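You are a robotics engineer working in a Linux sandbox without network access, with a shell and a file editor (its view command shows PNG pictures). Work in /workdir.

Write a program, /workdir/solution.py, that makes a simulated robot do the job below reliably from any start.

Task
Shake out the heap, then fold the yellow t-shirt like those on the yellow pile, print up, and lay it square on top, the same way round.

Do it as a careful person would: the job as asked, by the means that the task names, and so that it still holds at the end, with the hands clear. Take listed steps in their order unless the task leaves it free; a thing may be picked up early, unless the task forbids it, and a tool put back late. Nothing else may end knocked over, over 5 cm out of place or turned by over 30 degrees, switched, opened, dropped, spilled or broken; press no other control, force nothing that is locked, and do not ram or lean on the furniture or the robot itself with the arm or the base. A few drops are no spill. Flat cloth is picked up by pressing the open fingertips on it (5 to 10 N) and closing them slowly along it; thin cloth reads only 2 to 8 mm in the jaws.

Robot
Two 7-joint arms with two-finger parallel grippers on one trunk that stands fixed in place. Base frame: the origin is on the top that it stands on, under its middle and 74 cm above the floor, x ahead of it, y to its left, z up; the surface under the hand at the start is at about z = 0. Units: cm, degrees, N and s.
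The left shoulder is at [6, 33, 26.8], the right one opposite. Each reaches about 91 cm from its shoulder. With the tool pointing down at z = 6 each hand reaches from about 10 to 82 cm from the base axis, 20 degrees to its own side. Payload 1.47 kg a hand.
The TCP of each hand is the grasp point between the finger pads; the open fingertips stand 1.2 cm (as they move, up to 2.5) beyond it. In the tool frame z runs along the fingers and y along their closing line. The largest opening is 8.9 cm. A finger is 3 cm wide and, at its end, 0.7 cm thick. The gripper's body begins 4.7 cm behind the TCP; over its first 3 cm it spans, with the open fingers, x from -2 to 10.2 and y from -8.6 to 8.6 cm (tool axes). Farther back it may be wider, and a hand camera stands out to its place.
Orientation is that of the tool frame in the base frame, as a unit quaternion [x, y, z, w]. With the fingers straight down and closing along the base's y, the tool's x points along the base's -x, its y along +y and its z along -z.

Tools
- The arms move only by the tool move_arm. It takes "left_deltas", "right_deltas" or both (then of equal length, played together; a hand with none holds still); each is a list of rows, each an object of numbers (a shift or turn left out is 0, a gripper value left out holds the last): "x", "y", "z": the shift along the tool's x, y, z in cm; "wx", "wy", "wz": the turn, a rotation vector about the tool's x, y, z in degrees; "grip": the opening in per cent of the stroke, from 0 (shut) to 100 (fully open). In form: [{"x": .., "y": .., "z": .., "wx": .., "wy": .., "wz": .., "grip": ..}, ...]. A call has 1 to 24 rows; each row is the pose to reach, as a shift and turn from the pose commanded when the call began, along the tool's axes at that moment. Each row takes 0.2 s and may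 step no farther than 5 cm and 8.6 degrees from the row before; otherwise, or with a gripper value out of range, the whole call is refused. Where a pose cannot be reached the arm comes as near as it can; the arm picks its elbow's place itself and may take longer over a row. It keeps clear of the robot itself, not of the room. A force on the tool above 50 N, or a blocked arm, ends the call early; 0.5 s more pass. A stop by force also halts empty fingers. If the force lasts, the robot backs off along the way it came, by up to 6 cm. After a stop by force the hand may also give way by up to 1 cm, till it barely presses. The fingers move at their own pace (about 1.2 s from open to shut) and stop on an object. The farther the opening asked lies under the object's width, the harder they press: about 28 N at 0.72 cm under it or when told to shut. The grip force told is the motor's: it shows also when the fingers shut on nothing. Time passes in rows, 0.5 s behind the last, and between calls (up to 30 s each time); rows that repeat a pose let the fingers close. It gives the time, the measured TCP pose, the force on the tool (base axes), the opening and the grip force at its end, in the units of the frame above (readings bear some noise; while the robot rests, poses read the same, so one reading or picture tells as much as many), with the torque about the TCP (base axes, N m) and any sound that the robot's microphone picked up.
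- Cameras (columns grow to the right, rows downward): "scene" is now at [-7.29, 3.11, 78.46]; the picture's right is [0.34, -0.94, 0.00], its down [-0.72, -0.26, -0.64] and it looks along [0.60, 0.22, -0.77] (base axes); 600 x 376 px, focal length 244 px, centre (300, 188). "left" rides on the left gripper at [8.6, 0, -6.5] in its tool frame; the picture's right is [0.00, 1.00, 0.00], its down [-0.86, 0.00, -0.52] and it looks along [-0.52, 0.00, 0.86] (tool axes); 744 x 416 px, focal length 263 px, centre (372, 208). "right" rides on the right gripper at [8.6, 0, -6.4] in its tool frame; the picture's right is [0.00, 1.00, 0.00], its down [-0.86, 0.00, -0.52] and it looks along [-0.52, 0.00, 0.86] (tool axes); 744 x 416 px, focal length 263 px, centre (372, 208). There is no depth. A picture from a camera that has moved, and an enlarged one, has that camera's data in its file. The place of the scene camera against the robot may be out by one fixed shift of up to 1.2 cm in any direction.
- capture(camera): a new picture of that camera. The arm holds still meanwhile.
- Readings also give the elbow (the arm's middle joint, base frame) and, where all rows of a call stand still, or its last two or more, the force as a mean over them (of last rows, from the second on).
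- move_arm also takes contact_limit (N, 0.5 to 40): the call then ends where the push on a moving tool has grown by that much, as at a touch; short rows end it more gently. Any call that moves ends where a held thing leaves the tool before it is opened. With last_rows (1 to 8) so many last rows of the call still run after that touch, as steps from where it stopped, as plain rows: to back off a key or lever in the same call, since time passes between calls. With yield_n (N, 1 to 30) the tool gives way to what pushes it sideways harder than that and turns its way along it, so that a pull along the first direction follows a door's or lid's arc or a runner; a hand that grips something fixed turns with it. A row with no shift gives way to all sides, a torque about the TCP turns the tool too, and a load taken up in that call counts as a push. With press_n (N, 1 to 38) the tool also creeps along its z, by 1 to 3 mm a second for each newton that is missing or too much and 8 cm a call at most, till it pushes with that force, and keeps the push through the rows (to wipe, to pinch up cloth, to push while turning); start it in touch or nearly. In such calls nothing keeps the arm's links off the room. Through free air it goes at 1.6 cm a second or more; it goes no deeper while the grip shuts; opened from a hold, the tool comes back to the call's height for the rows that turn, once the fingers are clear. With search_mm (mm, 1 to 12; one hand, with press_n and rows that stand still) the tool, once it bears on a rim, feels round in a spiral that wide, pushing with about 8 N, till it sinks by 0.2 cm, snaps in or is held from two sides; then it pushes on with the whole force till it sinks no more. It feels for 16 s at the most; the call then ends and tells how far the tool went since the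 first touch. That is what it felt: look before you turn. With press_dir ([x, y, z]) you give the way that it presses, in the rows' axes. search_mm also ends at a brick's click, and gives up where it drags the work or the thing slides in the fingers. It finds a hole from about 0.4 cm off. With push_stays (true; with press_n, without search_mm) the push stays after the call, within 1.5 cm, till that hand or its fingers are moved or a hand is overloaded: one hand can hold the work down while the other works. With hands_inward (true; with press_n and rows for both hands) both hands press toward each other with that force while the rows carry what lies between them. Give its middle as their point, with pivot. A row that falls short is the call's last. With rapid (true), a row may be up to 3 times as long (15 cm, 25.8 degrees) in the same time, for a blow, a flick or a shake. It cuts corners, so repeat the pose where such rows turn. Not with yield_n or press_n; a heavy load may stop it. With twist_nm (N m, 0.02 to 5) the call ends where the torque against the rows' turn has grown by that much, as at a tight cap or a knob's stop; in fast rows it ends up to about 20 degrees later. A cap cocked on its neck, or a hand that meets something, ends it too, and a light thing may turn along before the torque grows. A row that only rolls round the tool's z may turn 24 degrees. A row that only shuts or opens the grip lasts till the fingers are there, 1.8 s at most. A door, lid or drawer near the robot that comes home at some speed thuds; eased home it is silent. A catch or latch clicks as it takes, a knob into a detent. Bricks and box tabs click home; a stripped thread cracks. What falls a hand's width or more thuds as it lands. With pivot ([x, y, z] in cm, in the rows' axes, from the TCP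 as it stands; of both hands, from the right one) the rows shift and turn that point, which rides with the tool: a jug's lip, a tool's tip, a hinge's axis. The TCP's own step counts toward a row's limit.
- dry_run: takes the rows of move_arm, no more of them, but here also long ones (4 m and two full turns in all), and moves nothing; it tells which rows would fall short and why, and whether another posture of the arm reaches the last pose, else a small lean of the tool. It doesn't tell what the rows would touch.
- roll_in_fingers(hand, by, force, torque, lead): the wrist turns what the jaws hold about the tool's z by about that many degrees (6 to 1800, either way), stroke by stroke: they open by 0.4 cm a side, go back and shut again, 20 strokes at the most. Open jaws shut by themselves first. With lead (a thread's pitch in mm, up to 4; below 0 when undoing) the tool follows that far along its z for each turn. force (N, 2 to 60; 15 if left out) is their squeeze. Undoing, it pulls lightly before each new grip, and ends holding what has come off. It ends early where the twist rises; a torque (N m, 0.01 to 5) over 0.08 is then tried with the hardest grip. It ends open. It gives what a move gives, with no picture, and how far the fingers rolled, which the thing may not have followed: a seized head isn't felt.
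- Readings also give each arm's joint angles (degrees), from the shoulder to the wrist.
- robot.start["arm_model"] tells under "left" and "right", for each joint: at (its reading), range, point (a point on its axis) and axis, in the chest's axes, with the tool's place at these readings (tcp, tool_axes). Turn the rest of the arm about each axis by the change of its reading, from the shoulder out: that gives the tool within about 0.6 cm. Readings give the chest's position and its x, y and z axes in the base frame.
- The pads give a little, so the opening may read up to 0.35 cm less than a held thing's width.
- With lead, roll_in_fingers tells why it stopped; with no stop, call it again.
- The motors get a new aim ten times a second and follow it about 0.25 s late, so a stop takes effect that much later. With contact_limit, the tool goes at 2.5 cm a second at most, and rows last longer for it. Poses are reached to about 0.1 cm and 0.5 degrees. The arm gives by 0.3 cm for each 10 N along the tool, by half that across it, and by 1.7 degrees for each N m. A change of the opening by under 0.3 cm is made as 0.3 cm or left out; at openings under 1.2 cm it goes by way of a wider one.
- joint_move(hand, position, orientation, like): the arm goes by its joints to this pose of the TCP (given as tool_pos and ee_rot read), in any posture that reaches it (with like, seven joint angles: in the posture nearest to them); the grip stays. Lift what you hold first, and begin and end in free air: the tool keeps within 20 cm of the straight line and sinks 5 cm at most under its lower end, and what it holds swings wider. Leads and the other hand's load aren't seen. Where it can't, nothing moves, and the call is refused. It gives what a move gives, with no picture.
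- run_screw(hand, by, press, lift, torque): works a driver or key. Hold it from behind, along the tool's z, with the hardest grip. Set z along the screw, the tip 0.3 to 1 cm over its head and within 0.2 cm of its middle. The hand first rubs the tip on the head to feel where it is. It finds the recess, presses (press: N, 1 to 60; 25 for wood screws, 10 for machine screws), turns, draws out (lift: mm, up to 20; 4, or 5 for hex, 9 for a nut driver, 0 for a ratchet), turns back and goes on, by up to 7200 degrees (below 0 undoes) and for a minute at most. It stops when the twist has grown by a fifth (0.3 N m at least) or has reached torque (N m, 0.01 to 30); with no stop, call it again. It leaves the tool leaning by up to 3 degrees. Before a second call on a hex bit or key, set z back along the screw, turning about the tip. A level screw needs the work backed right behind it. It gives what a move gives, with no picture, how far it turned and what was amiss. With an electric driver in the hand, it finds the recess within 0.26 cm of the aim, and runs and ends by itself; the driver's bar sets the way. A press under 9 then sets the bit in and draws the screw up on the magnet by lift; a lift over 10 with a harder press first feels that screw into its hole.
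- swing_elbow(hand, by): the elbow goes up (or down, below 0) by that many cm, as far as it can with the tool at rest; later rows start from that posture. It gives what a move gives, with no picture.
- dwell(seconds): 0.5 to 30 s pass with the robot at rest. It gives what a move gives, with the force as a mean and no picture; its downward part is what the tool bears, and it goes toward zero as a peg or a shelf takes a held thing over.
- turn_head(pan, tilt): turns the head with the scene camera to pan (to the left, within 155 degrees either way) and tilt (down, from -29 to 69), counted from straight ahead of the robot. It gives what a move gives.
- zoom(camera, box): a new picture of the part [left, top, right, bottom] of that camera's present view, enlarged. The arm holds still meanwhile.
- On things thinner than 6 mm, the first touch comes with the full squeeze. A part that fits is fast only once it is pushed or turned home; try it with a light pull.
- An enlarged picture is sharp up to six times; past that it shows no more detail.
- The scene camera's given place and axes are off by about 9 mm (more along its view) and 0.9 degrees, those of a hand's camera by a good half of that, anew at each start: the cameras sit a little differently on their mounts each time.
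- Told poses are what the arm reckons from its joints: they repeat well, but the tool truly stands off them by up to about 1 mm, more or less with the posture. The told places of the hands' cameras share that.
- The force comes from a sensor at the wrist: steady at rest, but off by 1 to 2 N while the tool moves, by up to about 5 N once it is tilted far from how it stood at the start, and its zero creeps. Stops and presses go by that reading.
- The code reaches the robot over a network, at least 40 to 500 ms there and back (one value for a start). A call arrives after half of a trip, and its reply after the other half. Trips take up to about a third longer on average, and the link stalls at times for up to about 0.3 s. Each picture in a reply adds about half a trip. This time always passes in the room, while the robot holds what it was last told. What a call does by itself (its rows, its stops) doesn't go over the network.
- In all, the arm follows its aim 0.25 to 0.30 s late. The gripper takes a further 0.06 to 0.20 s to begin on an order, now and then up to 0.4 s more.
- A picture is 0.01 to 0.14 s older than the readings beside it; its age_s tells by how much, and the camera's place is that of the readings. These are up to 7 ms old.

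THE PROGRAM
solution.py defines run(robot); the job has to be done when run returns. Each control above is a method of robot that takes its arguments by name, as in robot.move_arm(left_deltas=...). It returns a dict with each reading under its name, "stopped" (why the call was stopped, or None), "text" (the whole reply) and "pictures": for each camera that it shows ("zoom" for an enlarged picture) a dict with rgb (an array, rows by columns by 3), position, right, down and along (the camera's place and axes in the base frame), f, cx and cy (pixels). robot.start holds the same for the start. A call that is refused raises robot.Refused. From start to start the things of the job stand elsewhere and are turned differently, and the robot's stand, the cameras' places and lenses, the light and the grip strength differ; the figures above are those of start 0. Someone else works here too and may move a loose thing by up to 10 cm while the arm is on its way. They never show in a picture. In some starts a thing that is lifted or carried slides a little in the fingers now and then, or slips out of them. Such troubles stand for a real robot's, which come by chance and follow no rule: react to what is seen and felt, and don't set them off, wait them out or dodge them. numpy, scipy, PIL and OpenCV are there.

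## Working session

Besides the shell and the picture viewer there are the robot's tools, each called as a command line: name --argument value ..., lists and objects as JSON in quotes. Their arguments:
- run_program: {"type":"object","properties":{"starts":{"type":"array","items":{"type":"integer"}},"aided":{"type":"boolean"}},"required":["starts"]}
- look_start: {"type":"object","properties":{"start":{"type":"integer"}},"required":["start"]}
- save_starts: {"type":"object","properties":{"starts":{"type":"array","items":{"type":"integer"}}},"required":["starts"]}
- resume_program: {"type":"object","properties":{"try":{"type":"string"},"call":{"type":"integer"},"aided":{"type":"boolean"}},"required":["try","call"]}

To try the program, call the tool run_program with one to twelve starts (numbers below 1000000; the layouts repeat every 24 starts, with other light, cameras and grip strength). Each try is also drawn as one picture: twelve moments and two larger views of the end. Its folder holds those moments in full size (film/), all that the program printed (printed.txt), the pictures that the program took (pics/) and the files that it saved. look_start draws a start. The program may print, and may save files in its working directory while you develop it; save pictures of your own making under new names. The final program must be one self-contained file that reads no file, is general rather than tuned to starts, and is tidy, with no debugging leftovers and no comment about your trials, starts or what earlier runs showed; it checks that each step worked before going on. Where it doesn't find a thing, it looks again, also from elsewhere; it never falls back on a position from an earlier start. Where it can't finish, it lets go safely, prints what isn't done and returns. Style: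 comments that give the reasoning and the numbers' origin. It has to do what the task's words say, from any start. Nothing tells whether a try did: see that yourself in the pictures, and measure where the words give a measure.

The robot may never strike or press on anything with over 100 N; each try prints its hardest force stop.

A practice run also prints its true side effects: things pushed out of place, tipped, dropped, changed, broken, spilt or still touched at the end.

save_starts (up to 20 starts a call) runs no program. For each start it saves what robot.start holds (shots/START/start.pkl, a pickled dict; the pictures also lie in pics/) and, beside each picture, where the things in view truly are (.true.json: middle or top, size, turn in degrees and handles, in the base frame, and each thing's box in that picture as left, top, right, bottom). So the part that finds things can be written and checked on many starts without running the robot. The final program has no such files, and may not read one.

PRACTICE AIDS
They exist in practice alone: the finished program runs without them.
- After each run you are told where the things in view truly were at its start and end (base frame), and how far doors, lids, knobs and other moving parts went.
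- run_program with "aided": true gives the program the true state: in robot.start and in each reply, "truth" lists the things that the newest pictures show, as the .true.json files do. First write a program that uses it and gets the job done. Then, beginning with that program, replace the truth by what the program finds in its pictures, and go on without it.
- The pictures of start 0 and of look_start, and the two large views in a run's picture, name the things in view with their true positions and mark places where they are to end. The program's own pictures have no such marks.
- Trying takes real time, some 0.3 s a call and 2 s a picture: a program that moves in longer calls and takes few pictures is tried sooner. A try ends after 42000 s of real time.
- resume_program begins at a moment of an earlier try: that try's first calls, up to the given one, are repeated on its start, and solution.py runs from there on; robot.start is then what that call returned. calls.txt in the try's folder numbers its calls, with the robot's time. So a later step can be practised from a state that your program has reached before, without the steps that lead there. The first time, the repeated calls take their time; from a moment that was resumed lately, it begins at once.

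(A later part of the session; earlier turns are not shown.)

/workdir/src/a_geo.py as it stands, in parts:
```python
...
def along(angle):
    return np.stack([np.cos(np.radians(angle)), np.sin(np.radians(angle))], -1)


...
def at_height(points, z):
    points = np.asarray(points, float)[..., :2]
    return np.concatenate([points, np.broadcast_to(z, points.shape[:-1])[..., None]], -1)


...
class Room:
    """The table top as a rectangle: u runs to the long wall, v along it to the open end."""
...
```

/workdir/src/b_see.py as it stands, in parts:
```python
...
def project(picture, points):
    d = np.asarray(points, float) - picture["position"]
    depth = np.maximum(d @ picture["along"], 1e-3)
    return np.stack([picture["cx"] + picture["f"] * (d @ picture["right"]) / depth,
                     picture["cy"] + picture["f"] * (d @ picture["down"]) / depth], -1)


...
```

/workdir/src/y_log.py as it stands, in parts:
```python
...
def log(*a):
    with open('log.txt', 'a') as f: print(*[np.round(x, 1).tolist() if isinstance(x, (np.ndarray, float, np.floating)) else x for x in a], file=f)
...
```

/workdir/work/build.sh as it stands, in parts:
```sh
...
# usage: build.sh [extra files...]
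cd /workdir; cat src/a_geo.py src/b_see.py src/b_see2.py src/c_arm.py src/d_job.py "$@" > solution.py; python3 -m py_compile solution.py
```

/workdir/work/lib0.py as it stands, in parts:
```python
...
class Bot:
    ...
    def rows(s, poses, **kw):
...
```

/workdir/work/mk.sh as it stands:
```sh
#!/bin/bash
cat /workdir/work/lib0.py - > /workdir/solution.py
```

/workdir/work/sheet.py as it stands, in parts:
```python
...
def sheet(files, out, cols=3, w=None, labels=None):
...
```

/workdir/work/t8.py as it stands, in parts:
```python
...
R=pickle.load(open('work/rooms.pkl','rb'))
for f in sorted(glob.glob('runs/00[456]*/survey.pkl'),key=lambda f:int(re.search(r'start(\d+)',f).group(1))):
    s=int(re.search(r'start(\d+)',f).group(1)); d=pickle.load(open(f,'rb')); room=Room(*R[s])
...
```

run_program --starts '[0,5,13,17,18,22,1,3,4,8,12,15]' --aided true

```text
start 0: the program ran to its end; ended at 140 s after 87 calls; force stops 0; side effects: tee is still touched; picture: runs/010_start0/film.png
truly, at the start (base frame, cm): yellow t-shirt middle [51.2, 29.5, 2.2], its own corners (two of the hem, then the upper outer ends) [[47.6, 25.3, 0.3], [51.3, 30.2, 0.2], [56.8, 25.3, 0.1], [42.4, 38.1, 0.2]], the middle of its top edge [53.9, 34.7, 0.2], 22% lying open
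truly, at the end (base frame, cm): yellow t-shirt middle [46.7, 5.5, 0.5], its own corners (two of the hem, then the upper outer ends) [[42.1, 31.9, 0.2], [39.7, 7.5, 0.2], [67.4, -10.4, 0.4], [24.3, 5.2, 0.1]], the middle of its top edge [42.8, -11.4, 0.2], 71% lying open
trying again: the left hand holds no cloth
trying again: the left hand holds no cloth
trying again: the left hand holds no cloth
failed: RuntimeError('too many troubles')

start 5: the program ran to its end; ended at 139 s after 94 calls; force stops 0; side effects: tee is still touched; picture: runs/010_start5/film.png
truly, at the start (base frame, cm): yellow t-shirt middle [45.8, 15.9, 2.2], its own corners (two of the hem, then the upper outer ends) [[40.5, 14.0, 0.3], [46.2, 16.4, 0.2], [48.5, 9.4, 0.1], [42.5, 27.7, 0.2]], the middle of its top edge [50.7, 18.9, 0.2], 22% lying open
truly, at the end (base frame, cm): yellow t-shirt middle [39.9, -14.4, 2.3], its own corners (two of the hem, then the upper outer ends) [[43.7, -23.3, 0.6], [39.8, -38.5, 8.9], [35.6, -13.9, 0.1], [47.3, 6.5, 0.2]], the middle of its top edge [37.1, -3.1, 0.7], 40% lying open; folded yellow t-shirt middle [32.6, -60.4, 3.1], turned -74.0 degrees; folded yellow t-shirt middle [33.5, -60.3, 1.0], turned -75.0 degrees; pink cloth middle [59.7, -56.2, 1.5], its own corners [[52.7, -52.3, 0.1], [49.2, -58.0, 1.0], [68.9, -58.7, 0.1], [66.3, -46.3, 0.1]], 30% lying open
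trying again: the left hand holds no cloth
trying again: the left hand holds no cloth
trying again: the right hand holds no cloth
failed: RuntimeError('too many troubles')

start 13: the program ran to its end; ended at 125 s after 74 calls; force stops 0; side effects: tee is still touched; picture: runs/010_start13/film.png
truly, at the start (base frame, cm): yellow t-shirt middle [37.4, 29.2, 2.2], its own corners (two of the hem, then the upper outer ends) [[33.6, 25.2, 0.3], [37.6, 29.9, 0.2], [42.8, 24.7, 0.1], [29.1, 38.3, 0.2]], the middle of its top edge [40.4, 34.2, 0.2], 22% lying open
truly, at the end (base frame, cm): yellow t-shirt middle [40.0, -12.7, 1.2], its own corners (two of the hem, then the upper outer ends) [[43.7, -21.0, 0.2], [38.9, -39.5, 0.2], [43.5, -14.7, 0.1], [30.7, 10.6, 0.3]], the middle of its top edge [43.6, -1.7, 0.2], 52% lying open; pink cloth middle [44.7, -51.2, 1.5], its own corners [[37.7, -47.3, 0.1], [34.2, -53.0, 1.0], [53.9, -53.7, 0.1], [51.3, -41.3, 0.1]], 30% lying open; folded yellow t-shirt middle [19.0, -55.4, 3.1], turned -100.0 degrees; folded yellow t-shirt middle [19.6, -56.5, 1.0], turned -101.0 degrees
trying again: the left hand holds no cloth
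trying again: the right hand holds no cloth
trying again: the right hand holds no cloth
failed: RuntimeError('too many troubles')

start 17: the program ran to its end; ended at 203 s after 124 calls; force stops 0; side effects: tee is still touched; picture: runs/010_start17/film.png
truly, at the start (base frame, cm): yellow t-shirt middle [41.3, 20.7, 2.2], its own corners (two of the hem, then the upper outer ends) [[35.8, 20.2, 0.3], [41.9, 21.1, 0.2], [42.3, 13.7, 0.1], [41.1, 33.0, 0.2]], the middle of its top edge [46.8, 22.4, 0.2], 22% lying open
truly, at the end (base frame, cm): yellow t-shirt middle [33.5, -0.3, 1.0], its own corners (two of the hem, then the upper outer ends) [[48.1, -10.1, 0.8], [48.9, 8.1, 0.6], [19.6, 8.6, 1.2], [26.3, -11.8, 0.1]], the middle of its top edge [17.6, 1.0, 1.0], 61% lying open; pink cloth middle [49.7, -56.2, 1.5], its own corners [[42.7, -52.3, 0.1], [39.2, -58.0, 1.0], [58.9, -58.7, 0.1], [56.3, -46.3, 0.1]], 30% lying open
trying again: the right hand holds no cloth
failed: RuntimeError('too long')

start 18: the program ran to its end; ended at 201 s after 125 calls; force stops 1, the hardest at 59 N; side effects: tee is still touched; picture: runs/010_start18/film.png
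truly, at the start (base frame, cm): yellow t-shirt middle [47.0, 16.0, 2.2], its own corners (two of the hem, then the upper outer ends) [[42.2, 13.2, 0.3], [47.3, 16.6, 0.2], [50.9, 10.2, 0.1], [41.4, 27.0, 0.2]], the middle of its top edge [51.2, 19.9, 0.2], 22% lying open
truly, at the end (base frame, cm): yellow t-shirt middle [40.1, 8.4, 2.0], its own corners (two of the hem, then the upper outer ends) [[39.6, 33.9, 5.2], [31.2, 18.2, 0.5], [39.6, -7.0, 0.0], [46.1, 1.3, 0.1]], the middle of its top edge [37.2, -8.8, 2.0], 35% lying open
trying again: the left hand holds no cloth
trying again: a move was stopped: stopped in row 13 (right hand): the force on the tool passed its limit at 59 N (the readings are from after the stop); the commanded pose is now the measured one
trying again: the right hand holds no cloth
failed: RuntimeError('too long')

start 22: the program ran to its end; ended at 200 s after 120 calls; force stops 0; side effects: tee is still touched; picture: runs/010_start22/film.png
truly, at the start (base frame, cm): yellow t-shirt middle [47.5, 19.0, 2.2], its own corners (two of the hem, then the upper outer ends) [[42.1, 17.5, 0.3], [48.0, 19.5, 0.2], [49.7, 12.3, 0.1], [45.1, 31.0, 0.2]], the middle of its top edge [52.6, 21.6, 0.2], 22% lying open
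truly, at the end (base frame, cm): yellow t-shirt middle [40.5, -12.5, 2.3], its own corners (two of the hem, then the upper outer ends) [[43.9, -7.6, 1.9], [46.2, 10.9, 0.1], [40.5, 1.0, 1.7], [39.6, -38.2, 9.3]], the middle of its top edge [41.7, -17.5, 0.2], 39% lying open; folded yellow t-shirt middle [32.2, -58.7, 3.1], turned -114.0 degrees; folded yellow t-shirt middle [32.5, -59.0, 1.0], turned -116.0 degrees; pink cloth middle [59.7, -56.2, 1.5], its own corners [[52.7, -52.3, 0.1], [49.2, -58.0, 1.0], [68.9, -58.7, 0.1], [66.3, -46.3, 0.1]], 30% lying open
trying again: the left hand holds no cloth
trying again: the right hand holds no cloth
trying again: the right hand holds no cloth
failed: RuntimeError('too long')

start 1: the program ran to its end; ended at 151 s after 88 calls; force stops 0; side effects: tee is still touched; picture: runs/010_start1/film.png
truly, at the start (base frame, cm): yellow t-shirt middle [43.6, -3.6, 2.2], its own corners (two of the hem, then the upper outer ends) [[38.2, -2.4, 0.3], [44.3, -3.4, 0.2], [42.5, -10.5, 0.1], [47.1, 8.2, 0.2]], the middle of its top edge [49.4, -3.6, 0.2], 22% lying open
truly, at the end (base frame, cm): yellow t-shirt middle [39.9, -6.1, 0.8], its own corners (two of the hem, then the upper outer ends) [[31.0, -30.0, 0.5], [19.9, -10.5, 0.2], [36.0, 12.4, 0.1], [36.8, -4.8, 0.1]], the middle of its top edge [56.6, 8.1, 0.2], 61% lying open
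trying again: the right hand holds no cloth
trying again: the left hand holds no cloth
trying again: the left hand holds no cloth
failed: RuntimeError('too many troubles')

start 3: the program ran to its end; ended at 106 s after 62 calls; force stops 0; side effects: tee is still touched; picture: runs/010_start3/film.png
truly, at the start (base frame, cm): yellow t-shirt middle [43.6, 5.2, 2.2], its own corners (two of the hem, then the upper outer ends) [[38.4, 7.0, 0.3], [44.3, 5.3, 0.2], [41.6, -1.6, 0.1], [48.5, 16.5, 0.2]], the middle of its top edge [49.3, 4.5, 0.2], 22% lying open
truly, at the end (base frame, cm): yellow t-shirt middle [32.6, 17.4, 1.4], its own corners (two of the hem, then the upper outer ends) [[31.9, 40.0, 0.1], [25.1, 29.9, 0.2], [22.3, -0.2, 0.2], [25.0, 9.8, 0.3]], the middle of its top edge [30.5, 5.1, 0.2], 39% lying open
trying again: the left hand holds no cloth
trying again: the right hand holds no cloth
trying again: the left hand holds no cloth
failed: RuntimeError('too many troubles')

start 4: the program ran to its end; ended at 53 s after 37 calls; force stops 0; side effects: tee is still touched; picture: runs/010_start4/film.png
truly, at the start (base frame, cm): yellow t-shirt middle [48.1, -4.7, 2.2], its own corners (two of the hem, then the upper outer ends) [[42.7, -3.6, 0.3], [48.8, -4.4, 0.2], [47.2, -11.6, 0.1], [51.2, 7.2, 0.2]], the middle of its top edge [53.9, -4.5, 0.2], 22% lying open
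truly, at the end (base frame, cm): yellow t-shirt middle [32.0, -22.4, 38.1], its own corners (two of the hem, then the upper outer ends) [[30.9, -25.9, 18.6], [35.6, -20.1, 13.6], [29.0, -17.2, 37.3], [27.0, -19.4, 46.1]], the middle of its top edge [30.6, -23.9, 56.5], 11% lying open
trying again: the left arm fell short
failed: Trouble('no clear way for the arms')

start 8: the program ran to its end; ended at 94 s after 67 calls; force stops 0; side effects: tee is still touched; picture: runs/010_start8/film.png
truly, at the start (base frame, cm): yellow t-shirt middle [47.4, 11.3, 2.2], its own corners (two of the hem, then the upper outer ends) [[43.4, 15.1, 0.3], [48.1, 11.1, 0.2], [42.9, 5.9, 0.1], [56.5, 19.6, 0.2]], the middle of its top edge [52.4, 8.3, 0.2], 22% lying open
truly, at the end (base frame, cm): yellow t-shirt middle [41.5, 8.1, 1.6], its own corners (two of the hem, then the upper outer ends) [[39.6, 27.3, 0.2], [40.5, 22.2, 0.2], [33.3, -3.9, 0.1], [47.6, 0.1, 0.1]], the middle of its top edge [43.4, -5.1, 0.2], 42% lying open
trying again: a move was stopped: stopped in row 7 (right hand): the arm was blocked; the commanded pose is now the measured one
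trying again: the cloth is not where it was seen
trying again: the left hand holds no cloth
failed: RuntimeError('too many troubles')

start 12: the program ran to its end; ended at 96 s after 72 calls; force stops 0; side effects: tee is still touched; picture: runs/010_start12/film.png
truly, at the start (base frame, cm): yellow t-shirt middle [44.3, 8.7, 2.2], its own corners (two of the hem, then the upper outer ends) [[39.7, 11.8, 0.3], [45.0, 8.6, 0.2], [40.7, 2.7, 0.1], [52.0, 18.3, 0.2]], the middle of its top edge [49.7, 6.5, 0.2], 22% lying open
truly, at the end (base frame, cm): yellow t-shirt middle [33.5, 19.4, 1.3], its own corners (two of the hem, then the upper outer ends) [[34.3, 26.9, 0.2], [35.9, 44.3, 0.2], [35.8, 19.9, 0.1], [36.8, -3.9, 0.2]], the middle of its top edge [35.2, 5.2, 0.3], 46% lying open
trying again: the right hand holds no cloth
trying again: the right hand holds no cloth
trying again: the left hand holds no cloth
failed: RuntimeError('too many troubles')

start 15: the program ran to its end; ended at 142 s after 87 calls; force stops 0; side effects: tee is still touched; picture: runs/010_start15/film.png
truly, at the start (base frame, cm): yellow t-shirt middle [43.1, -6.6, 2.2], its own corners (two of the hem, then the upper outer ends) [[37.6, -5.3, 0.3], [43.8, -6.4, 0.2], [41.9, -13.5, 0.1], [46.6, 5.2, 0.2]], the middle of its top edge [48.9, -6.6, 0.2], 22% lying open
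truly, at the end (base frame, cm): yellow t-shirt middle [36.2, -5.5, 0.6], its own corners (two of the hem, then the upper outer ends) [[30.3, -32.0, 1.5], [29.6, -6.8, 1.5], [55.2, 10.5, 0.1], [12.6, -6.6, 0.0]], the middle of its top edge [31.9, 11.1, 0.2], 70% lying open
trying again: the right hand holds no cloth
trying again: the left hand holds no cloth
trying again: the right hand holds no cloth
failed: RuntimeError('too many troubles')
```

```bash
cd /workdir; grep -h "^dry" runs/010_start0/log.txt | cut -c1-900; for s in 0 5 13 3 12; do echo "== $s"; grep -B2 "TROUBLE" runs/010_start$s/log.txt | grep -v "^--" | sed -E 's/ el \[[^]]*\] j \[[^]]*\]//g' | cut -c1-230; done
```

```text
dry {'stopped': None, 'text': 'left hand would fall short: row 2 (row 2: the arm is stretched; short by 63.8 cm and 0.0 degrees; no clear posture reaches the last pose from here)', 'left hand would fall short': 'row 2 (row 2: the arm is stretched; short by 63.8 cm and 0.0 degrees; no clear posture reaches the last pose from here)', 'truth': [{'name': 'yellow t-shirt', 'centre': [51.2, 29.5, 2.2], 'corners': [[41.3, 37.8, 0.5], [41.8, 23.3, 1.5], [55.5, 21.0, 1.7], [59.6, 36.8, 1.1]], 'top_z': 6.5, 'own_corners': [[47.6, 25.3, 0.3], [51.3, 30.2, 0.2], [56.8, 25.3, 0.1], [42.4, 38.1, 0.2]], 'lies_open': 0.22, 'neck': [53.9, 34.7, 0.2]}]}
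== 0
[20 t=24.8 r=89] move  L 3 [59.0, 35.7, 3.8, 143.4, -0.1, -0.1] w 4.0 F [0.2, 0.1, 1.2] 
[21 t=27.4 r=220] move {'press_n': 7} L 2 [59.1, 35.8, 2.9, 143.4, -0.0, -0.1] w 0.0 F [-2.3, 0.1, 7.7] 
<< TROUBLE take the left hand holds no cloth
<< TROUBLE shake_out the left hand holds no cloth
[67 t=109.0 r=2501] move  L 3 [42.2, 31.2, 3.8, -159.6, 0.0, -0.1] w 4.0 F [-0.1, 0.4, 0.1] R 3 [24.3, 5.9, 3.8, 81.5, -0.2, 0.0] w 4.0 F [-0.3, 0.0, 0.5] 
[68 t=111.9 r=2568] move {'press_n': 7} L 2 [42.3, 31.2, 2.8, -159.6, 0.2, 0.0] w 0.0 F [-1.4, 0.4, 7.3] R 2 [24.4, 5.9, 2.7, 81.4, -0.1, 0.1] w 0.0 F [-1.0, -1.1, 5.6] 
<< TROUBLE take the left hand holds no cloth
[76 t=122.3 r=2644] move  L 3 [42.1, 31.2, 3.8, -155.8, 0.2, -0.2] w 4.0 F [-0.2, 0.3, -0.3] R 3 [24.8, 5.7, 3.7, 88.1, 0.0, 0.2] w 4.0 F [-0.3, -0.2, 0.9] 
[77 t=125.3 r=2694] move {'press_n': 7} L 2 [42.2, 31.2, 2.8, -155.3, 0.4, -0.2] w 0.0 F [-1.9, 1.0, 6.9] R 2 [24.8, 5.8, 2.7, 88.1, 0.0, 0.3] w 0.0 F [-1.5, -1.1, 7.7] 
<< TROUBLE take the left hand holds no cloth
[85 t=137.0 r=2766] move  L 3 [42.4, 31.3, 3.7, -154.3, -0.2, 0.1] w 4.0 F [-0.3, -0.1, -0.1] R 3 [26.1, 5.9, 3.8, -88.5, -0.1, -0.2] w 4.0 F [-0.3, 0.1, 0.6] 
[86 t=139.8 r=2835] move {'press_n': 7} L 2 [42.5, 31.3, 2.8, -154.5, -0.0, 0.1] w 0.0 F [-1.9, 0.1, 7.4] R 2 [26.1, 6.0, 2.6, -88.5, 0.0, -0.0] w 0.0 F [-0.9, -0.6, 7.4] 
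<< TROUBLE take the left hand holds no cloth
== 5
[42 t=63.8 r=1683] move  L 3 [51.4, 4.5, 3.8, -51.1, -0.2, -0.1] w 4.0 F [0.1, 0.1, 0.5] 
[43 t=65.5 r=1736] move {'press_n': 7} L 2 [51.4, 4.5, 3.4, -50.9, -0.1, 0.0] w 0.0 F [0.2, 0.0, 0.1] 
<< TROUBLE take the left hand holds no cloth
<< TROUBLE shake_out the left hand holds no cloth
[62 t=93.9 r=2256] move  L 3 [50.0, 5.7, 3.9, -39.8, 0.8, -0.5] w 4.0 F [0.2, 0.0, 0.0] 
[63 t=95.6 r=2290] move {'press_n': 7} L 2 [49.9, 5.7, 3.4, -39.8, 0.8, -0.5] w 0.0 F [0.0, -0.1, -0.1] 
<< TROUBLE take the left hand holds no cloth
<< TROUBLE shake_out the left hand holds no cloth
[72 t=107.3 r=2365] move  R 3 [49.4, 6.1, 3.8, -38.1, 0.0, -0.0] w 4.0 F [0.1, 0.2, 0.0] 
[73 t=109.4 r=2400] move {'press_n': 7} R 2 [49.4, 6.1, 3.1, -38.1, 0.0, -0.0] w 0.0 F [0.1, 0.2, 0.2] 
<< TROUBLE take the right hand holds no cloth
<< TROUBLE shake_out the right hand holds no cloth
[92 t=136.2 r=2793] move  L 3 [47.5, 4.8, 3.8, -50.3, 0.6, -0.0] w 4.0 F [0.2, 0.1, 0.0] 
[93 t=138.8 r=2856] move {'press_n': 7} L 2 [47.6, 4.6, 2.7, -50.3, 0.8, -0.1] w 0.0 F [-1.3, 1.3, 7.4] 
<< TROUBLE take the left hand holds no cloth
<< TROUBLE shake_out the left hand holds no cloth
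== 13
[42 t=75.1 r=1742] move  L 3 [31.1, 9.5, 3.7, 64.0, 0.2, -0.4] w 4.0 F [-0.3, 0.4, 0.1] 
[43 t=77.0 r=1797] move {'press_n': 7} L 2 [31.1, 9.5, 3.5, 63.9, 0.2, -0.4] w 0.0 F [0.0, 0.2, 0.2] 
<< TROUBLE take the left hand holds no cloth
<< TROUBLE shake_out the left hand holds no cloth
[52 t=91.8 r=1895] move  R 3 [39.4, -38.4, 3.8, 4.2, 0.0, -0.1] w 4.0 F [0.1, 0.0, 0.3] 
[53 t=94.5 r=1949] move {'press_n': 7} R 2 [39.5, -38.5, 2.7, 4.2, 0.2, -0.1] w 0.0 F [-1.5, 0.3, 9.5] 
<< TROUBLE take the right hand holds no cloth
<< TROUBLE shake_out the right hand holds no cloth
[62 t=105.6 r=2037] move  R 3 [39.6, -37.2, 3.8, 1.4, 0.3, -0.1] w 4.0 F [0.1, 0.2, 0.2] 
[63 t=107.7 r=2074] move {'press_n': 7} R 2 [39.5, -37.2, 3.2, 1.5, 0.3, -0.1] w 0.0 F [0.1, 0.2, -0.2] 
<< TROUBLE take the right hand holds no cloth
<< TROUBLE shake_out the right hand holds no cloth
[72 t=121.7 r=2148] move  R 3 [39.7, -37.2, 3.7, 12.7, 0.1, 0.1] w 4.0 F [0.4, 0.2, 0.1] 
[73 t=123.8 r=2182] move {'press_n': 7} R 2 [39.7, -37.3, 3.2, 12.7, 0.1, 0.1] w 0.0 F [0.1, 0.0, 0.1] 
<< TROUBLE take the right hand holds no cloth
<< TROUBLE shake_out the right hand holds no cloth
== 3
[20 t=33.7 r=122] move  L 3 [52.0, 1.0, 3.8, -108.0, -0.1, -0.1] w 4.0 F [0.1, 0.1, 0.9] 
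[21 t=36.7 r=262] move {'press_n': 7} L 2 [52.0, 1.0, 2.7, -108.0, -0.0, -0.2] w 0.0 F [-0.8, 1.4, 7.2] 
<< TROUBLE take the left hand holds no cloth
<< TROUBLE shake_out the left hand holds no cloth
[40 t=72.6 r=1177] move  R 3 [22.8, 0.6, 3.8, 133.0, 0.3, 0.0] w 4.0 F [0.5, -0.2, 0.3] 
[41 t=74.6 r=1259] move {'press_n': 7} R 2 [22.8, 0.5, 3.3, 133.0, 0.3, 0.0] w 0.0 F [0.2, -0.1, 0.3] 
<< TROUBLE take the right hand holds no cloth
<< TROUBLE shake_out the right hand holds no cloth
[50 t=87.3 r=1375] move  L 3 [36.3, 41.1, 3.7, -18.5, 0.1, 0.3] w 4.0 F [0.1, 0.2, 0.1] 
[51 t=89.6 r=1450] move {'press_n': 7} L 2 [36.2, 41.1, 3.2, -18.5, 0.2, 0.3] w 0.0 F [0.0, 0.0, 0.1] 
<< TROUBLE take the left hand holds no cloth
<< TROUBLE shake_out the left hand holds no cloth
[60 t=102.0 r=1568] move  L 3 [32.2, 40.4, 3.8, 21.4, -9.4, -3.6] w 4.0 F [0.0, -0.2, -0.1] 
[61 t=104.7 r=1650] move {'press_n': 7} L 2 [32.1, 40.4, 2.8, 21.4, -9.1, -3.6] w 0.0 F [-0.9, -1.1, 7.5] 
<< TROUBLE take the left hand holds no cloth
<< TROUBLE shake_out the left hand holds no cloth
== 12
[30 t=41.2 r=820] move  R 3 [31.2, 7.2, 3.9, -38.5, 0.4, 0.1] w 4.0 F [-0.2, -0.2, -0.3] 
[31 t=43.9 r=973] move {'press_n': 7} R 2 [31.3, 7.2, 2.7, -38.5, 0.4, 0.2] w 0.0 F [-1.7, -1.7, 8.4] 
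<< TROUBLE take the right hand holds no cloth
<< TROUBLE shake_out the right hand holds no cloth
[50 t=70.6 r=1673] move  R 3 [37.9, -3.5, 3.7, 38.1, 0.3, 0.1] w 4.0 F [0.4, -0.5, -0.4] 
[51 t=73.3 r=1765] move {'press_n': 7} R 2 [38.1, -3.4, 2.7, 38.0, 0.5, 0.3] w 0.0 F [-1.0, -2.0, 9.0] 
<< TROUBLE take the right hand holds no cloth
<< TROUBLE shake_out the right hand holds no cloth
[60 t=83.2 r=1856] move  L 3 [35.2, 43.3, 3.8, -23.7, 0.1, -0.1] w 4.0 F [-0.2, -0.2, -0.3] 
[61 t=84.9 r=1897] move {'press_n': 7} L 2 [35.1, 43.3, 3.4, -23.7, 0.2, -0.2] w 0.0 F [0.1, -0.4, 0.1] 
<< TROUBLE take the left hand holds no cloth
<< TROUBLE shake_out the left hand holds no cloth
[70 t=93.6 r=1967] move  L 3 [35.1, 42.8, 3.8, -32.0, -0.0, 0.3] w 4.0 F [0.2, -0.5, 0.4] 
[71 t=95.3 r=2005] move {'press_n': 7} L 2 [35.1, 42.8, 3.4, -32.0, 0.1, 0.3] w 0.0 F [0.1, 0.0, 0.2] 
<< TROUBLE take the left hand holds no cloth
<< TROUBLE shake_out the left hand holds no cloth
```

```bash
cd /workdir; cat > work/view.py <<'EOF'
import glob,pickle,re,sys,os
import numpy as np, cv2
sys.path.insert(0,'/workdir/work'); from sheet import *
exec(''.join(open('/workdir/src/'+f).read() for f in ('a_geo.py','b_see.py','b_see2.py','c_arm.py','d_job.py')))
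def load(f):
    p=pickle.load(open(f,'rb'))
    if 'jpg' in p: p['rgb']=np.ascontiguousarray(cv2.imdecode(np.frombuffer(p['jpg'],np.uint8),1)[...,::-1])
    p['file']=f; return p
def bgr(p,gain=None):
    im=np.ascontiguousarray(p['rgb'][...,::-1]); g=gain or min(2.0,135/np.median(im)); return cv2.convertScaleAbs(im,alpha=g)
def start_of(d): return int(re.search(r'start(\d+)',d).group(1))
def runs(r): return sorted(glob.glob(f'/workdir/runs/{r:03d}_*'),key=start_of)
def room_of(d):
    m=re.search(r'room (\S+) (\[.*?\]) (\[.*?\])',open(d+'/log.txt').read()); return Room(float(m.group(1)),eval(m.group(2)),eval(m.group(3)))
def dot(im,p,P,col=(0,0,255),r=3,z=0.3):
    P=np.array(P,float); P=P if len(P)==3 else np.r_[P,z]
    cv2.circle(im,tuple(project(p,P).astype(int)),r,col,-1)
def truth_dots(im,p):
    t=p['truth'].get('yellow t-shirt')
    if t:
        for i,c in enumerate(t[0]['own_corners']): dot(im,p,c,(0,0,255) if i<2 else (255,0,0))
        dot(im,p,t[0]['neck'],(0,255,0))
def presses(d):
    """(call, hand, pose, width, force, pose before, force before)"""
    L=[l for l in open(d+'/log.txt') if re.match(r'\[\d+ t=',l)]; out=[]
    pat=r'([LR]) \d+ (\[[^\]]*\]) w (\S+) F (\[[^\]]*\])'
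    for a,b in zip(L,L[1:]):
        if 'press_n' in b:
            pre={m[0]:m for m in re.findall(pat,a)}; dt=float(re.search(r't=(\S+)',b).group(1))-float(re.search(r't=(\S+)',a).group(1))
            for m in re.findall(pat,b):
                if m[0] in pre: out.append((int(b[1:b.index(' ')]),{'L':'left','R':'right'}[m[0]],np.array(eval(m[1])),float(m[2]),eval(m[3]),eval(pre[m[0]][1]),eval(pre[m[0]][3]),dt))
    return out
EOF
cat > work/t9.py <<'EOF'
exec(open('/workdir/work/view.py').read())
ims=[];L=[];rows=[]
for d in runs(10):
    pics=[load(f) for f in sorted(glob.glob(d+'/p*take*.pkl'))]
    for call,h,p,w,F,p0,F0,dt in presses(d):
        rows.append((w>0.1,round(p0[2],1),F0[2],round(p[2],1),F[2],round(dt,1),w))
        q=[x for x in pics if x['file'].endswith(h+'.pkl') and x['call']<call][-1]
        if w<0.1 and F[2]>3:
            im=bgr(q)
            for k in (-2,2): 
                a,b=[project(q,at_height(p[:2]+k*along(p[3]+90)+j*along(p[3]),0.3)).astype(int) for j in (-1.5,1.5)]; cv2.line(im,tuple(a),tuple(b),(0,0,255),2)
            truth_dots(im,q); ims.append(im[40:320,222:522]); L.append(f'{start_of(d)}:{call}')
sheet(ims,'work/a.png',6,None,L)
for ok in (True,False): print(ok,[r[1:] for r in sorted(rows,key=lambda r:r[2]) if r[0]==ok])
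EOF
python3 work/t9.py | sed 's/np.float64//g; s/[()]//g' | cut -c1-3500
```

```text
True [3.7, -0.3, 3.0, 4.8, 3.2, 0.4, 3.8, -0.3, 3.0, 6.3, 2.4, 0.2, 3.8, -0.3, 2.8, 6.8, 2.7, 0.2, 3.7, -0.2, 2.8, 8.3, 2.4, 0.2, 3.8, -0.2, 3.0, 7.5, 2.0, 0.4, 3.8, -0.2, 2.8, 6.4, 2.3, 0.2, 3.8, -0.2, 3.0, 6.6, 2.1, 0.2, 3.8, -0.1, 2.9, 6.2, 2.4, 0.2, 3.8, -0.1, 3.0, 7.3, 1.9, 0.3, 3.7, -0.1, 3.0, 7.6, 2.5, 0.2, 3.7, -0.1, 2.9, 7.0, 6.0, 0.2, 3.8, 0.0, 2.9, 7.0, 6.0, 0.4, 3.9, 0.0, 2.9, 6.1, 2.7, 0.3, 3.8, 0.0, 2.9, 7.0, 2.6, 0.2, 3.7, 0.0, 3.0, 10.4, 2.2, 0.2, 3.8, 0.0, 2.9, 6.8, 2.4, 0.2, 3.8, 0.0, 3.0, 5.1, 2.3, 0.3, 3.8, 0.0, 2.9, 7.1, 2.6, 0.2, 3.8, 0.1, 2.9, 5.4, 3.0, 0.2, 3.7, 0.1, 3.0, 5.9, 2.4, 0.2, 3.7, 0.1, 3.1, 6.1, 2.3, 0.2, 3.8, 0.1, 3.0, 5.8, 2.5, 0.2, 3.8, 0.1, 3.2, 6.4, 2.0, 0.4, 3.8, 0.1, 3.4, 6.1, 2.3, 0.4, 3.8, 0.1, 2.7, 7.0, 2.2, 0.2, 3.8, 0.1, 3.1, 8.5, 2.4, 0.2, 3.8, 0.1, 2.8, 7.3, 2.2, 0.2, 3.8, 0.1, 2.7, 8.1, 2.9, 0.2, 3.7, 0.2, 2.8, 7.1, 6.0, 0.4, 3.8, 0.2, 2.9, 5.5, 2.4, 0.3, 3.7, 0.2, 2.9, 6.4, 2.7, 0.2, 3.8, 0.2, 2.7, 8.7, 5.8, 0.3, 3.8, 0.3, 2.9, 7.3, 2.9, 0.4, 3.9, 0.3, 2.7, 6.9, 6.0, 0.4, 3.8, 0.3, 3.2, 7.7, 2.3, 0.4, 3.8, 0.3, 3.4, 6.1, 2.3, 0.5, 3.8, 0.3, 3.2, 6.7, 2.2, 0.3, 3.7, 0.3, 3.1, 6.4, 2.2, 0.2, 3.7, 0.3, 2.8, 6.6, 2.8, 0.2, 3.8, 0.4, 3.2, 6.9, 3.5, 0.4, 3.8, 0.4, 3.0, 5.0, 3.0, 0.2, 3.7, 0.4, 2.9, 6.3, 2.7, 0.2, 3.8, 0.5, 3.0, 6.1, 2.3, 0.2, 4.0, 0.5, 2.8, 6.6, 2.8, 0.2, 3.8, 0.6, 3.1, 6.2, 6.0, 0.4, 3.8, 0.6, 2.9, 6.2, 2.6, 0.2, 3.8, 0.6, 3.2, 8.2, 5.9, 0.4, 3.8, 0.7, 3.1, 6.4, 2.2, 0.3, 3.8, 0.7, 3.2, 7.0, 2.4, 0.6, 3.8, 0.8, 2.7, 7.0, 2.7, 0.2]
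False [3.7, -0.4, 2.7, 9.0, 2.7, 0.0, 3.9, -0.4, 2.8, 8.7, 2.8, 0.0, 3.8, -0.4, 2.7, 7.2, 2.7, 0.0, 3.8, -0.3, 2.8, 6.9, 3.0, 0.0, 3.9, -0.3, 2.7, 8.4, 2.7, 0.0, 3.8, -0.3, 3.4, 0.1, 1.7, 0.0, 3.7, -0.1, 2.8, 7.4, 2.8, 0.0, 3.8, -0.1, 2.7, 7.2, 2.8, 0.0, 3.8, -0.1, 2.8, 7.5, 2.7, 0.0, 3.8, -0.1, 3.4, 0.5, 1.8, 0.0, 3.8, -0.1, 2.7, 6.8, 2.8, 0.1, 3.9, 0.0, 3.4, -0.1, 1.7, 0.0, 3.8, 0.0, 3.1, 0.2, 2.1, 0.0, 3.8, 0.0, 2.7, 7.4, 2.6, 0.0, 3.8, 0.0, 3.5, 0.2, 1.8, 0.0, 3.8, 0.0, 3.4, -0.1, 1.8, 0.0, 3.8, 0.0, 2.8, 7.2, 3.2, 0.0, 3.8, 0.1, 2.8, 7.3, 2.9, 0.0, 3.7, 0.1, 3.2, 0.1, 2.3, 0.0, 3.7, 0.1, 3.5, 0.2, 1.9, 0.0, 3.7, 0.1, 3.2, 0.1, 2.1, 0.0, 3.9, 0.1, 2.8, 10.1, 2.9, 0.0, 3.8, 0.1, 2.7, 9.1, 3.2, 0.0, 3.8, 0.2, 2.7, 7.0, 6.0, 0.0, 3.8, 0.2, 3.4, 0.2, 1.7, 0.0, 3.8, 0.2, 3.2, -0.2, 2.1, 0.0, 3.8, 0.2, 3.3, 0.3, 1.9, 0.0, 3.8, 0.2, 3.4, 0.0, 1.8, 0.0, 3.8, 0.3, 2.8, 13.7, 2.8, 0.0, 3.8, 0.3, 3.3, 0.3, 2.0, 0.0, 3.8, 0.3, 2.7, 9.5, 2.7, 0.0, 3.8, 0.3, 2.7, 6.2, 2.9, 0.0, 3.8, 0.3, 2.7, 7.5, 3.0, 0.1, 3.8, 0.3, 2.8, 5.0, 3.0, 0.0, 3.8, 0.4, 2.7, 7.4, 3.1, 0.0, 3.9, 0.4, 2.8, 5.9, 3.1, 0.0, 3.8, 0.4, 3.4, 0.2, 1.7, 0.0, 3.8, 0.5, 2.7, 5.6, 2.9, 0.0, 3.8, 0.5, 3.4, 0.1, 1.7, 0.0, 3.8, 0.6, 2.6, 7.4, 2.8, 0.0, 3.9, 0.6, 2.7, 8.1, 3.2, 0.0, 3.8, 0.7, 3.4, 0.3, 1.8, 0.0, 3.7, 0.9, 2.7, 7.7, 3.0, 0.0, 3.8, 0.9, 2.7, 7.2, 3.0, 0.0, 3.8, 1.2, 2.9, 7.7, 2.6, 0.0]
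```

View /workdir/work/a.png

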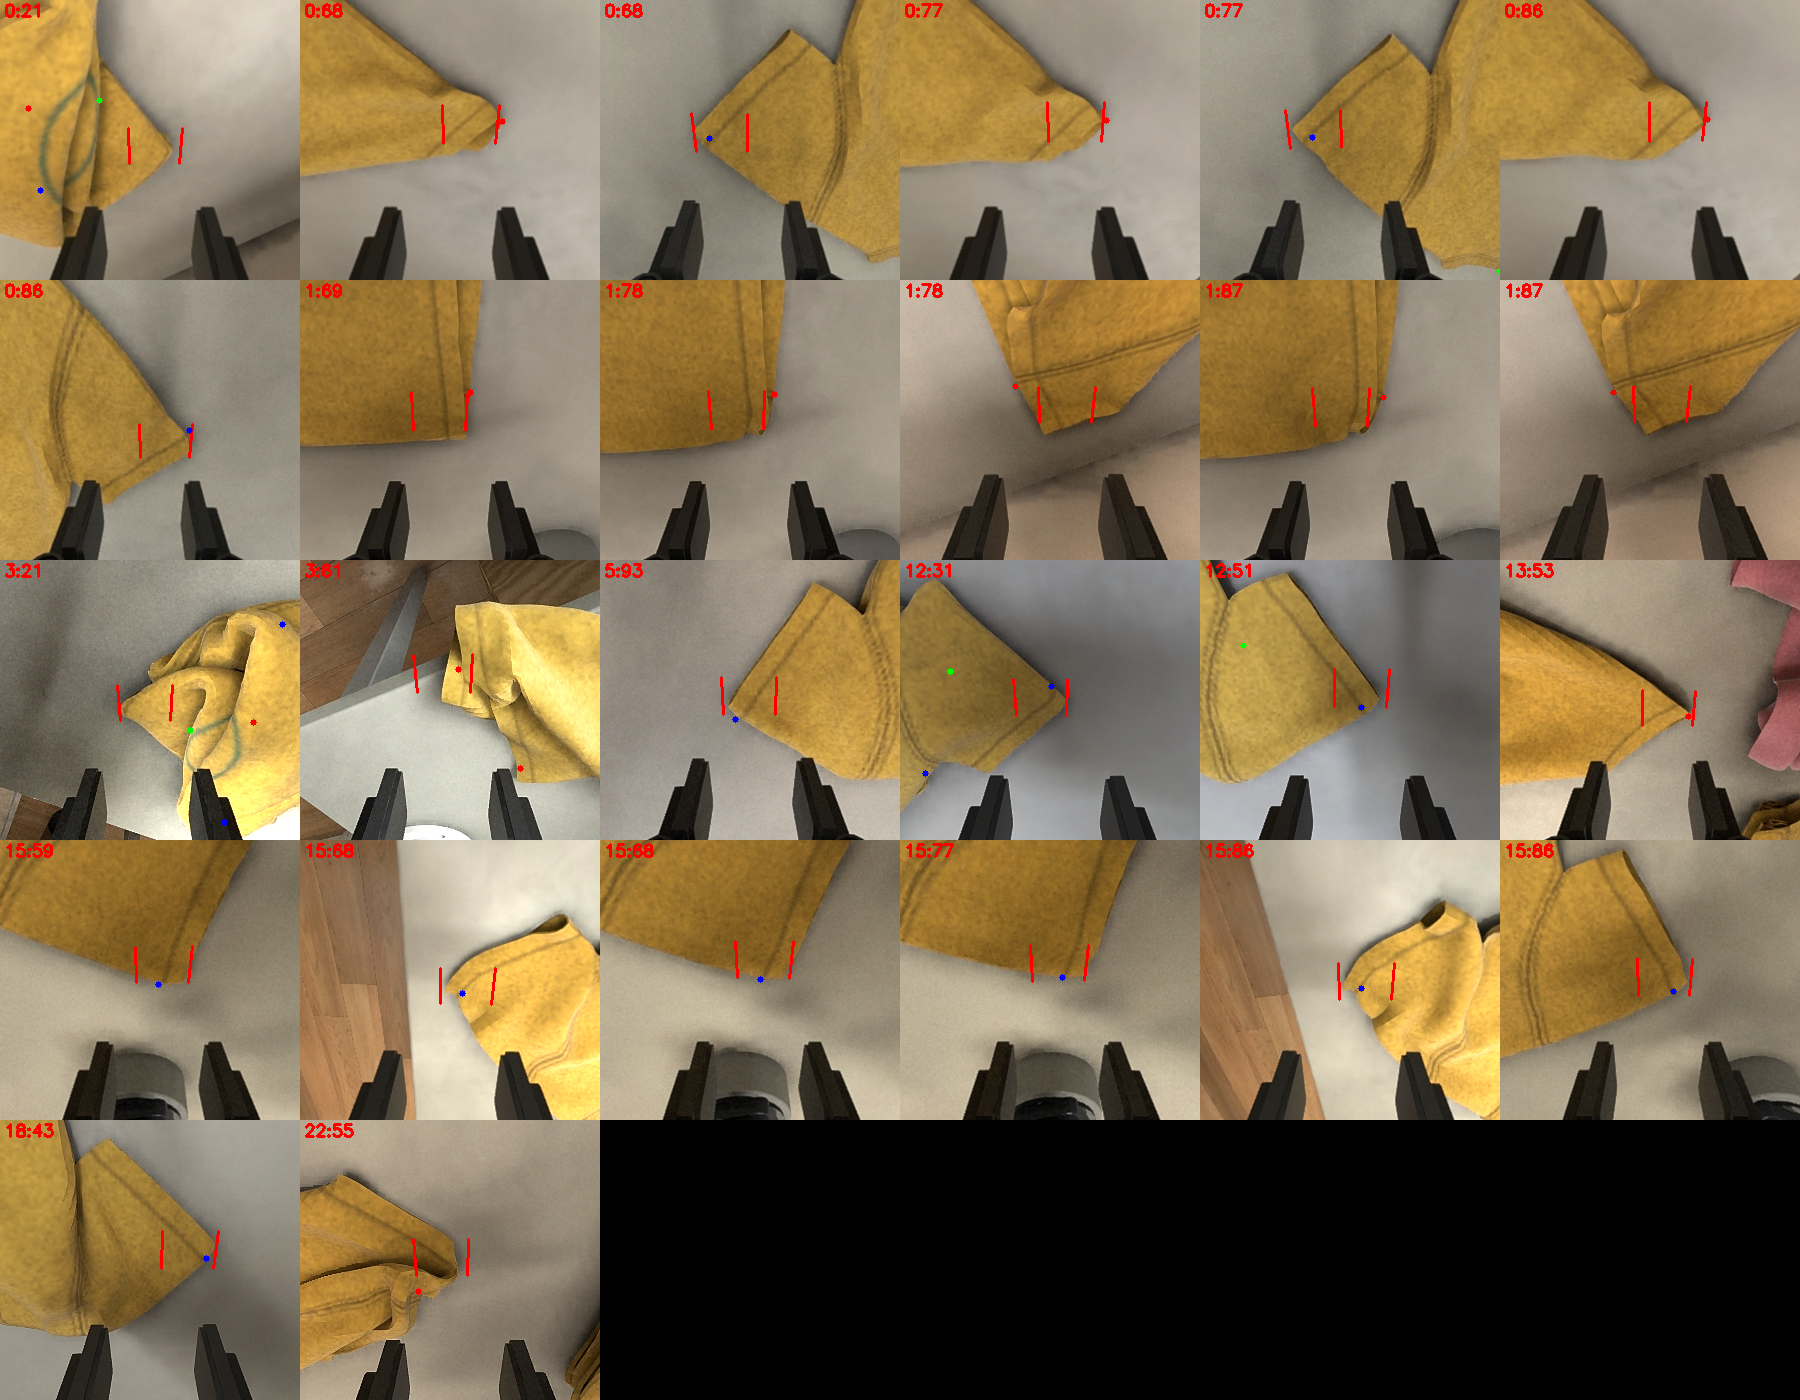

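```bash
cd /workdir; for s in 4 8 18; do echo "== $s"; grep -h "^room" runs/010_start$s/log.txt; grep -B4 -A1 "STOPPED\|fell short" runs/010_start$s/log.txt | grep -v "^--" | grep -v "pic " | cut -c1-330 | head -12; done; cat > work/t10.py <<'EOF'
exec(open('/workdir/work/view.py').read())
r=int(sys.argv[1]); ims=[];L=[]
for d in runs(r):
    log=open(d+'/log.txt').read(); room=room_of(d)
    # first zoom after every completed spread
    for m in re.finditer(r'>> spread\n((?:\[.*\n)+)>> look\n.*\n\[\d+\] pic (\d+) zoom',log):
        p=load(glob.glob(d+f'/p{int(m.group(2)):03d}*')[0]); im=bgr(p); truth_dots(im,p); ims.append(im); L.append(f'{start_of(d)}:{p["call"]}')
sheet(ims,'work/a.png',5,380,L)
EOF
python3 work/t10.py 10
```

```text
== 4
room -44.5 [-26.0, -70.0] [54.0, 50.0]
>> trail
[34 t=49.1 r=939] move {'rapid': True} L 7 [33.9, -8.4, 65.5, -195.5, 22.0, -32.7] w 0.6 F [0.4, -0.8, -0.9] el [-0.1, -0.1, -0.0] j [53, -6, 2, 67, 0, 79, -140] 
[35 t=51.7 r=1056] move {'rapid': True} L 8 [33.7, -8.2, 66.2, -195.3, 22.4, -33.3] w 0.6 F [0.1, 0.0, -0.5] el [-0.2, -0.1, -0.0] j [52, -6, 4, 67, 1, 79, -140] 
[36 t=53.1 r=1130] move {'rapid': True} L 3 [29.8, -22.6, 58.5, -205.8, 15.8, -36.6] w 0.6 F [0.1, 0.2, -0.6] el [0.3, 0.1, 0.0] j [57, 6, 12, 68, -2, 66, -138] 
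<< TROUBLE trail the left arm fell short
<< TROUBLE shake_out the left arm fell short
>> recover
  File "solution.py", line 898, in trail
    self.arms.follow({hand: path[3]}, 7)
    ~~~~~~~~~~~~~~~~^^^^^^^^^^^^^^^^^^^^
  File "solution.py", line 581, in follow
    raise Trouble(f"the {hand} arm fell short")
== 8
room -44.5 [-25.0, -57.0] [55.0, 63.0]
   need 3.0
>> take
[28 t=42.0 r=665] move {'rapid': True} R 9 [35.7, -16.2, 20.6, 111.1, 5.1, 0.3] w 4.0 F [0.2, 0.1, 0.3] el [10.2, -12.7, -4.3] j [86, -42, -48, 146, -37, 66, -50] STOPPED stopped in row 7 (right hand): the arm was blocked; the commanded pose is now the measured one
<< TROUBLE take a move was stopped: stopped in row 7 (right hand): the arm was blocked; the commanded pose is now the measured one
== 18
room 0.0 [-7.0, -78.0] [73.0, 42.0]
[78 t=126.9 r=2927] move  L 1 [31.2, -5.8, 50.6, 34.0, 2.9, -4.5] w 0.2 F [0.6, -0.8, -0.6] el [-5.3, -5.5, -1.5] j [-53, -21, 85, 67, 24, 108, 75] R 1 [43.6, -52.1, 50.6, 64.3, -0.1, 0.1] w 0.3 F [-0.6, 1.2, -0.4] el [-0.0, -0.0, -0.1] j [-16, 0, -11, 70, 0, 110, -91] 
[79 t=127.8 r=2941] move  L 1 [30.8, -4.6, 50.6, 34.0, 2.5, -4.2] w 0.2 F [1.1, -2.4, -0.7] el [-5.3, -5.7, -1.4] j [-48, -20, 80, 69, 23, 108, 75] R 1 [43.9, -53.4, 50.6, 64.7, 0.4, -0.3] w 0.3 F [-1.0, 2.8, 0.0] el [0.1, 0.1, -0.0] j [-17, 1, -12, 68, 0, 110, -93] 
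[80 t=130.7 r=2983] move {'rapid': True} L 8 [31.1, -5.4, 50.7, 33.9, 2.7, -4.1] w 0.2 F [0.7, -0.5, -0.4] el [-5.2, -5.5, -1.5] j [-53, -20, 85, 67, 24, 109, 75] R 8 [43.7, -52.4, 50.6, 64.3, -0.1, 0.2] w 0.3 F [-0.6, 1.1, -0.2] el [-0.0, 0.1, 0.0] j [-15, 0, -12, 69, 0, 111, -92] 
[81 t=132.1 r=3004] move {'rapid': True} L 4 [53.9, 0.6, 40.6, 34.0, 4.0, -2.9] w 0.2 F [0.5, -0.9, -0.6] el [-2.8, -7.7, -2.6] j [-106, -35, 108, 60, 36, 100, 50] R 4 [66.4, -46.3, 40.6, 64.7, 14.3, -3.0] w 0.3 F [-0.7, 0.6, 0.3] el [0.2, 0.5, -0.0] j [-8, 19, -6, 67, 2, 79, -78] 
[82 t=135.4 r=3063] move  L 13 [17.8, -9.1, 5.4, 34.0, 0.5, 0.2] w 0.2 F [-0.2, -1.6, -0.7] el [-16.7, -4.2, -5.9] j [-33, -39, 106, 132, 52, 49, 72] R 13 [31.4, -56.4, 6.9, 64.5, 2.2, -0.2] w 0.3 F [-1.1, 5.5, 8.5] el [-1.0, -1.0, -0.0] j [-22, -7, -22, 156, -3, 30, -106] STOPPED stopped in row 13 (right hand): the force on the
<< TROUBLE spread a move was stopped: stopped in row 13 (right hand): the force on the tool passed its limit at 59 N (the readings are from after the stop); the commanded pose is now the measured one
```

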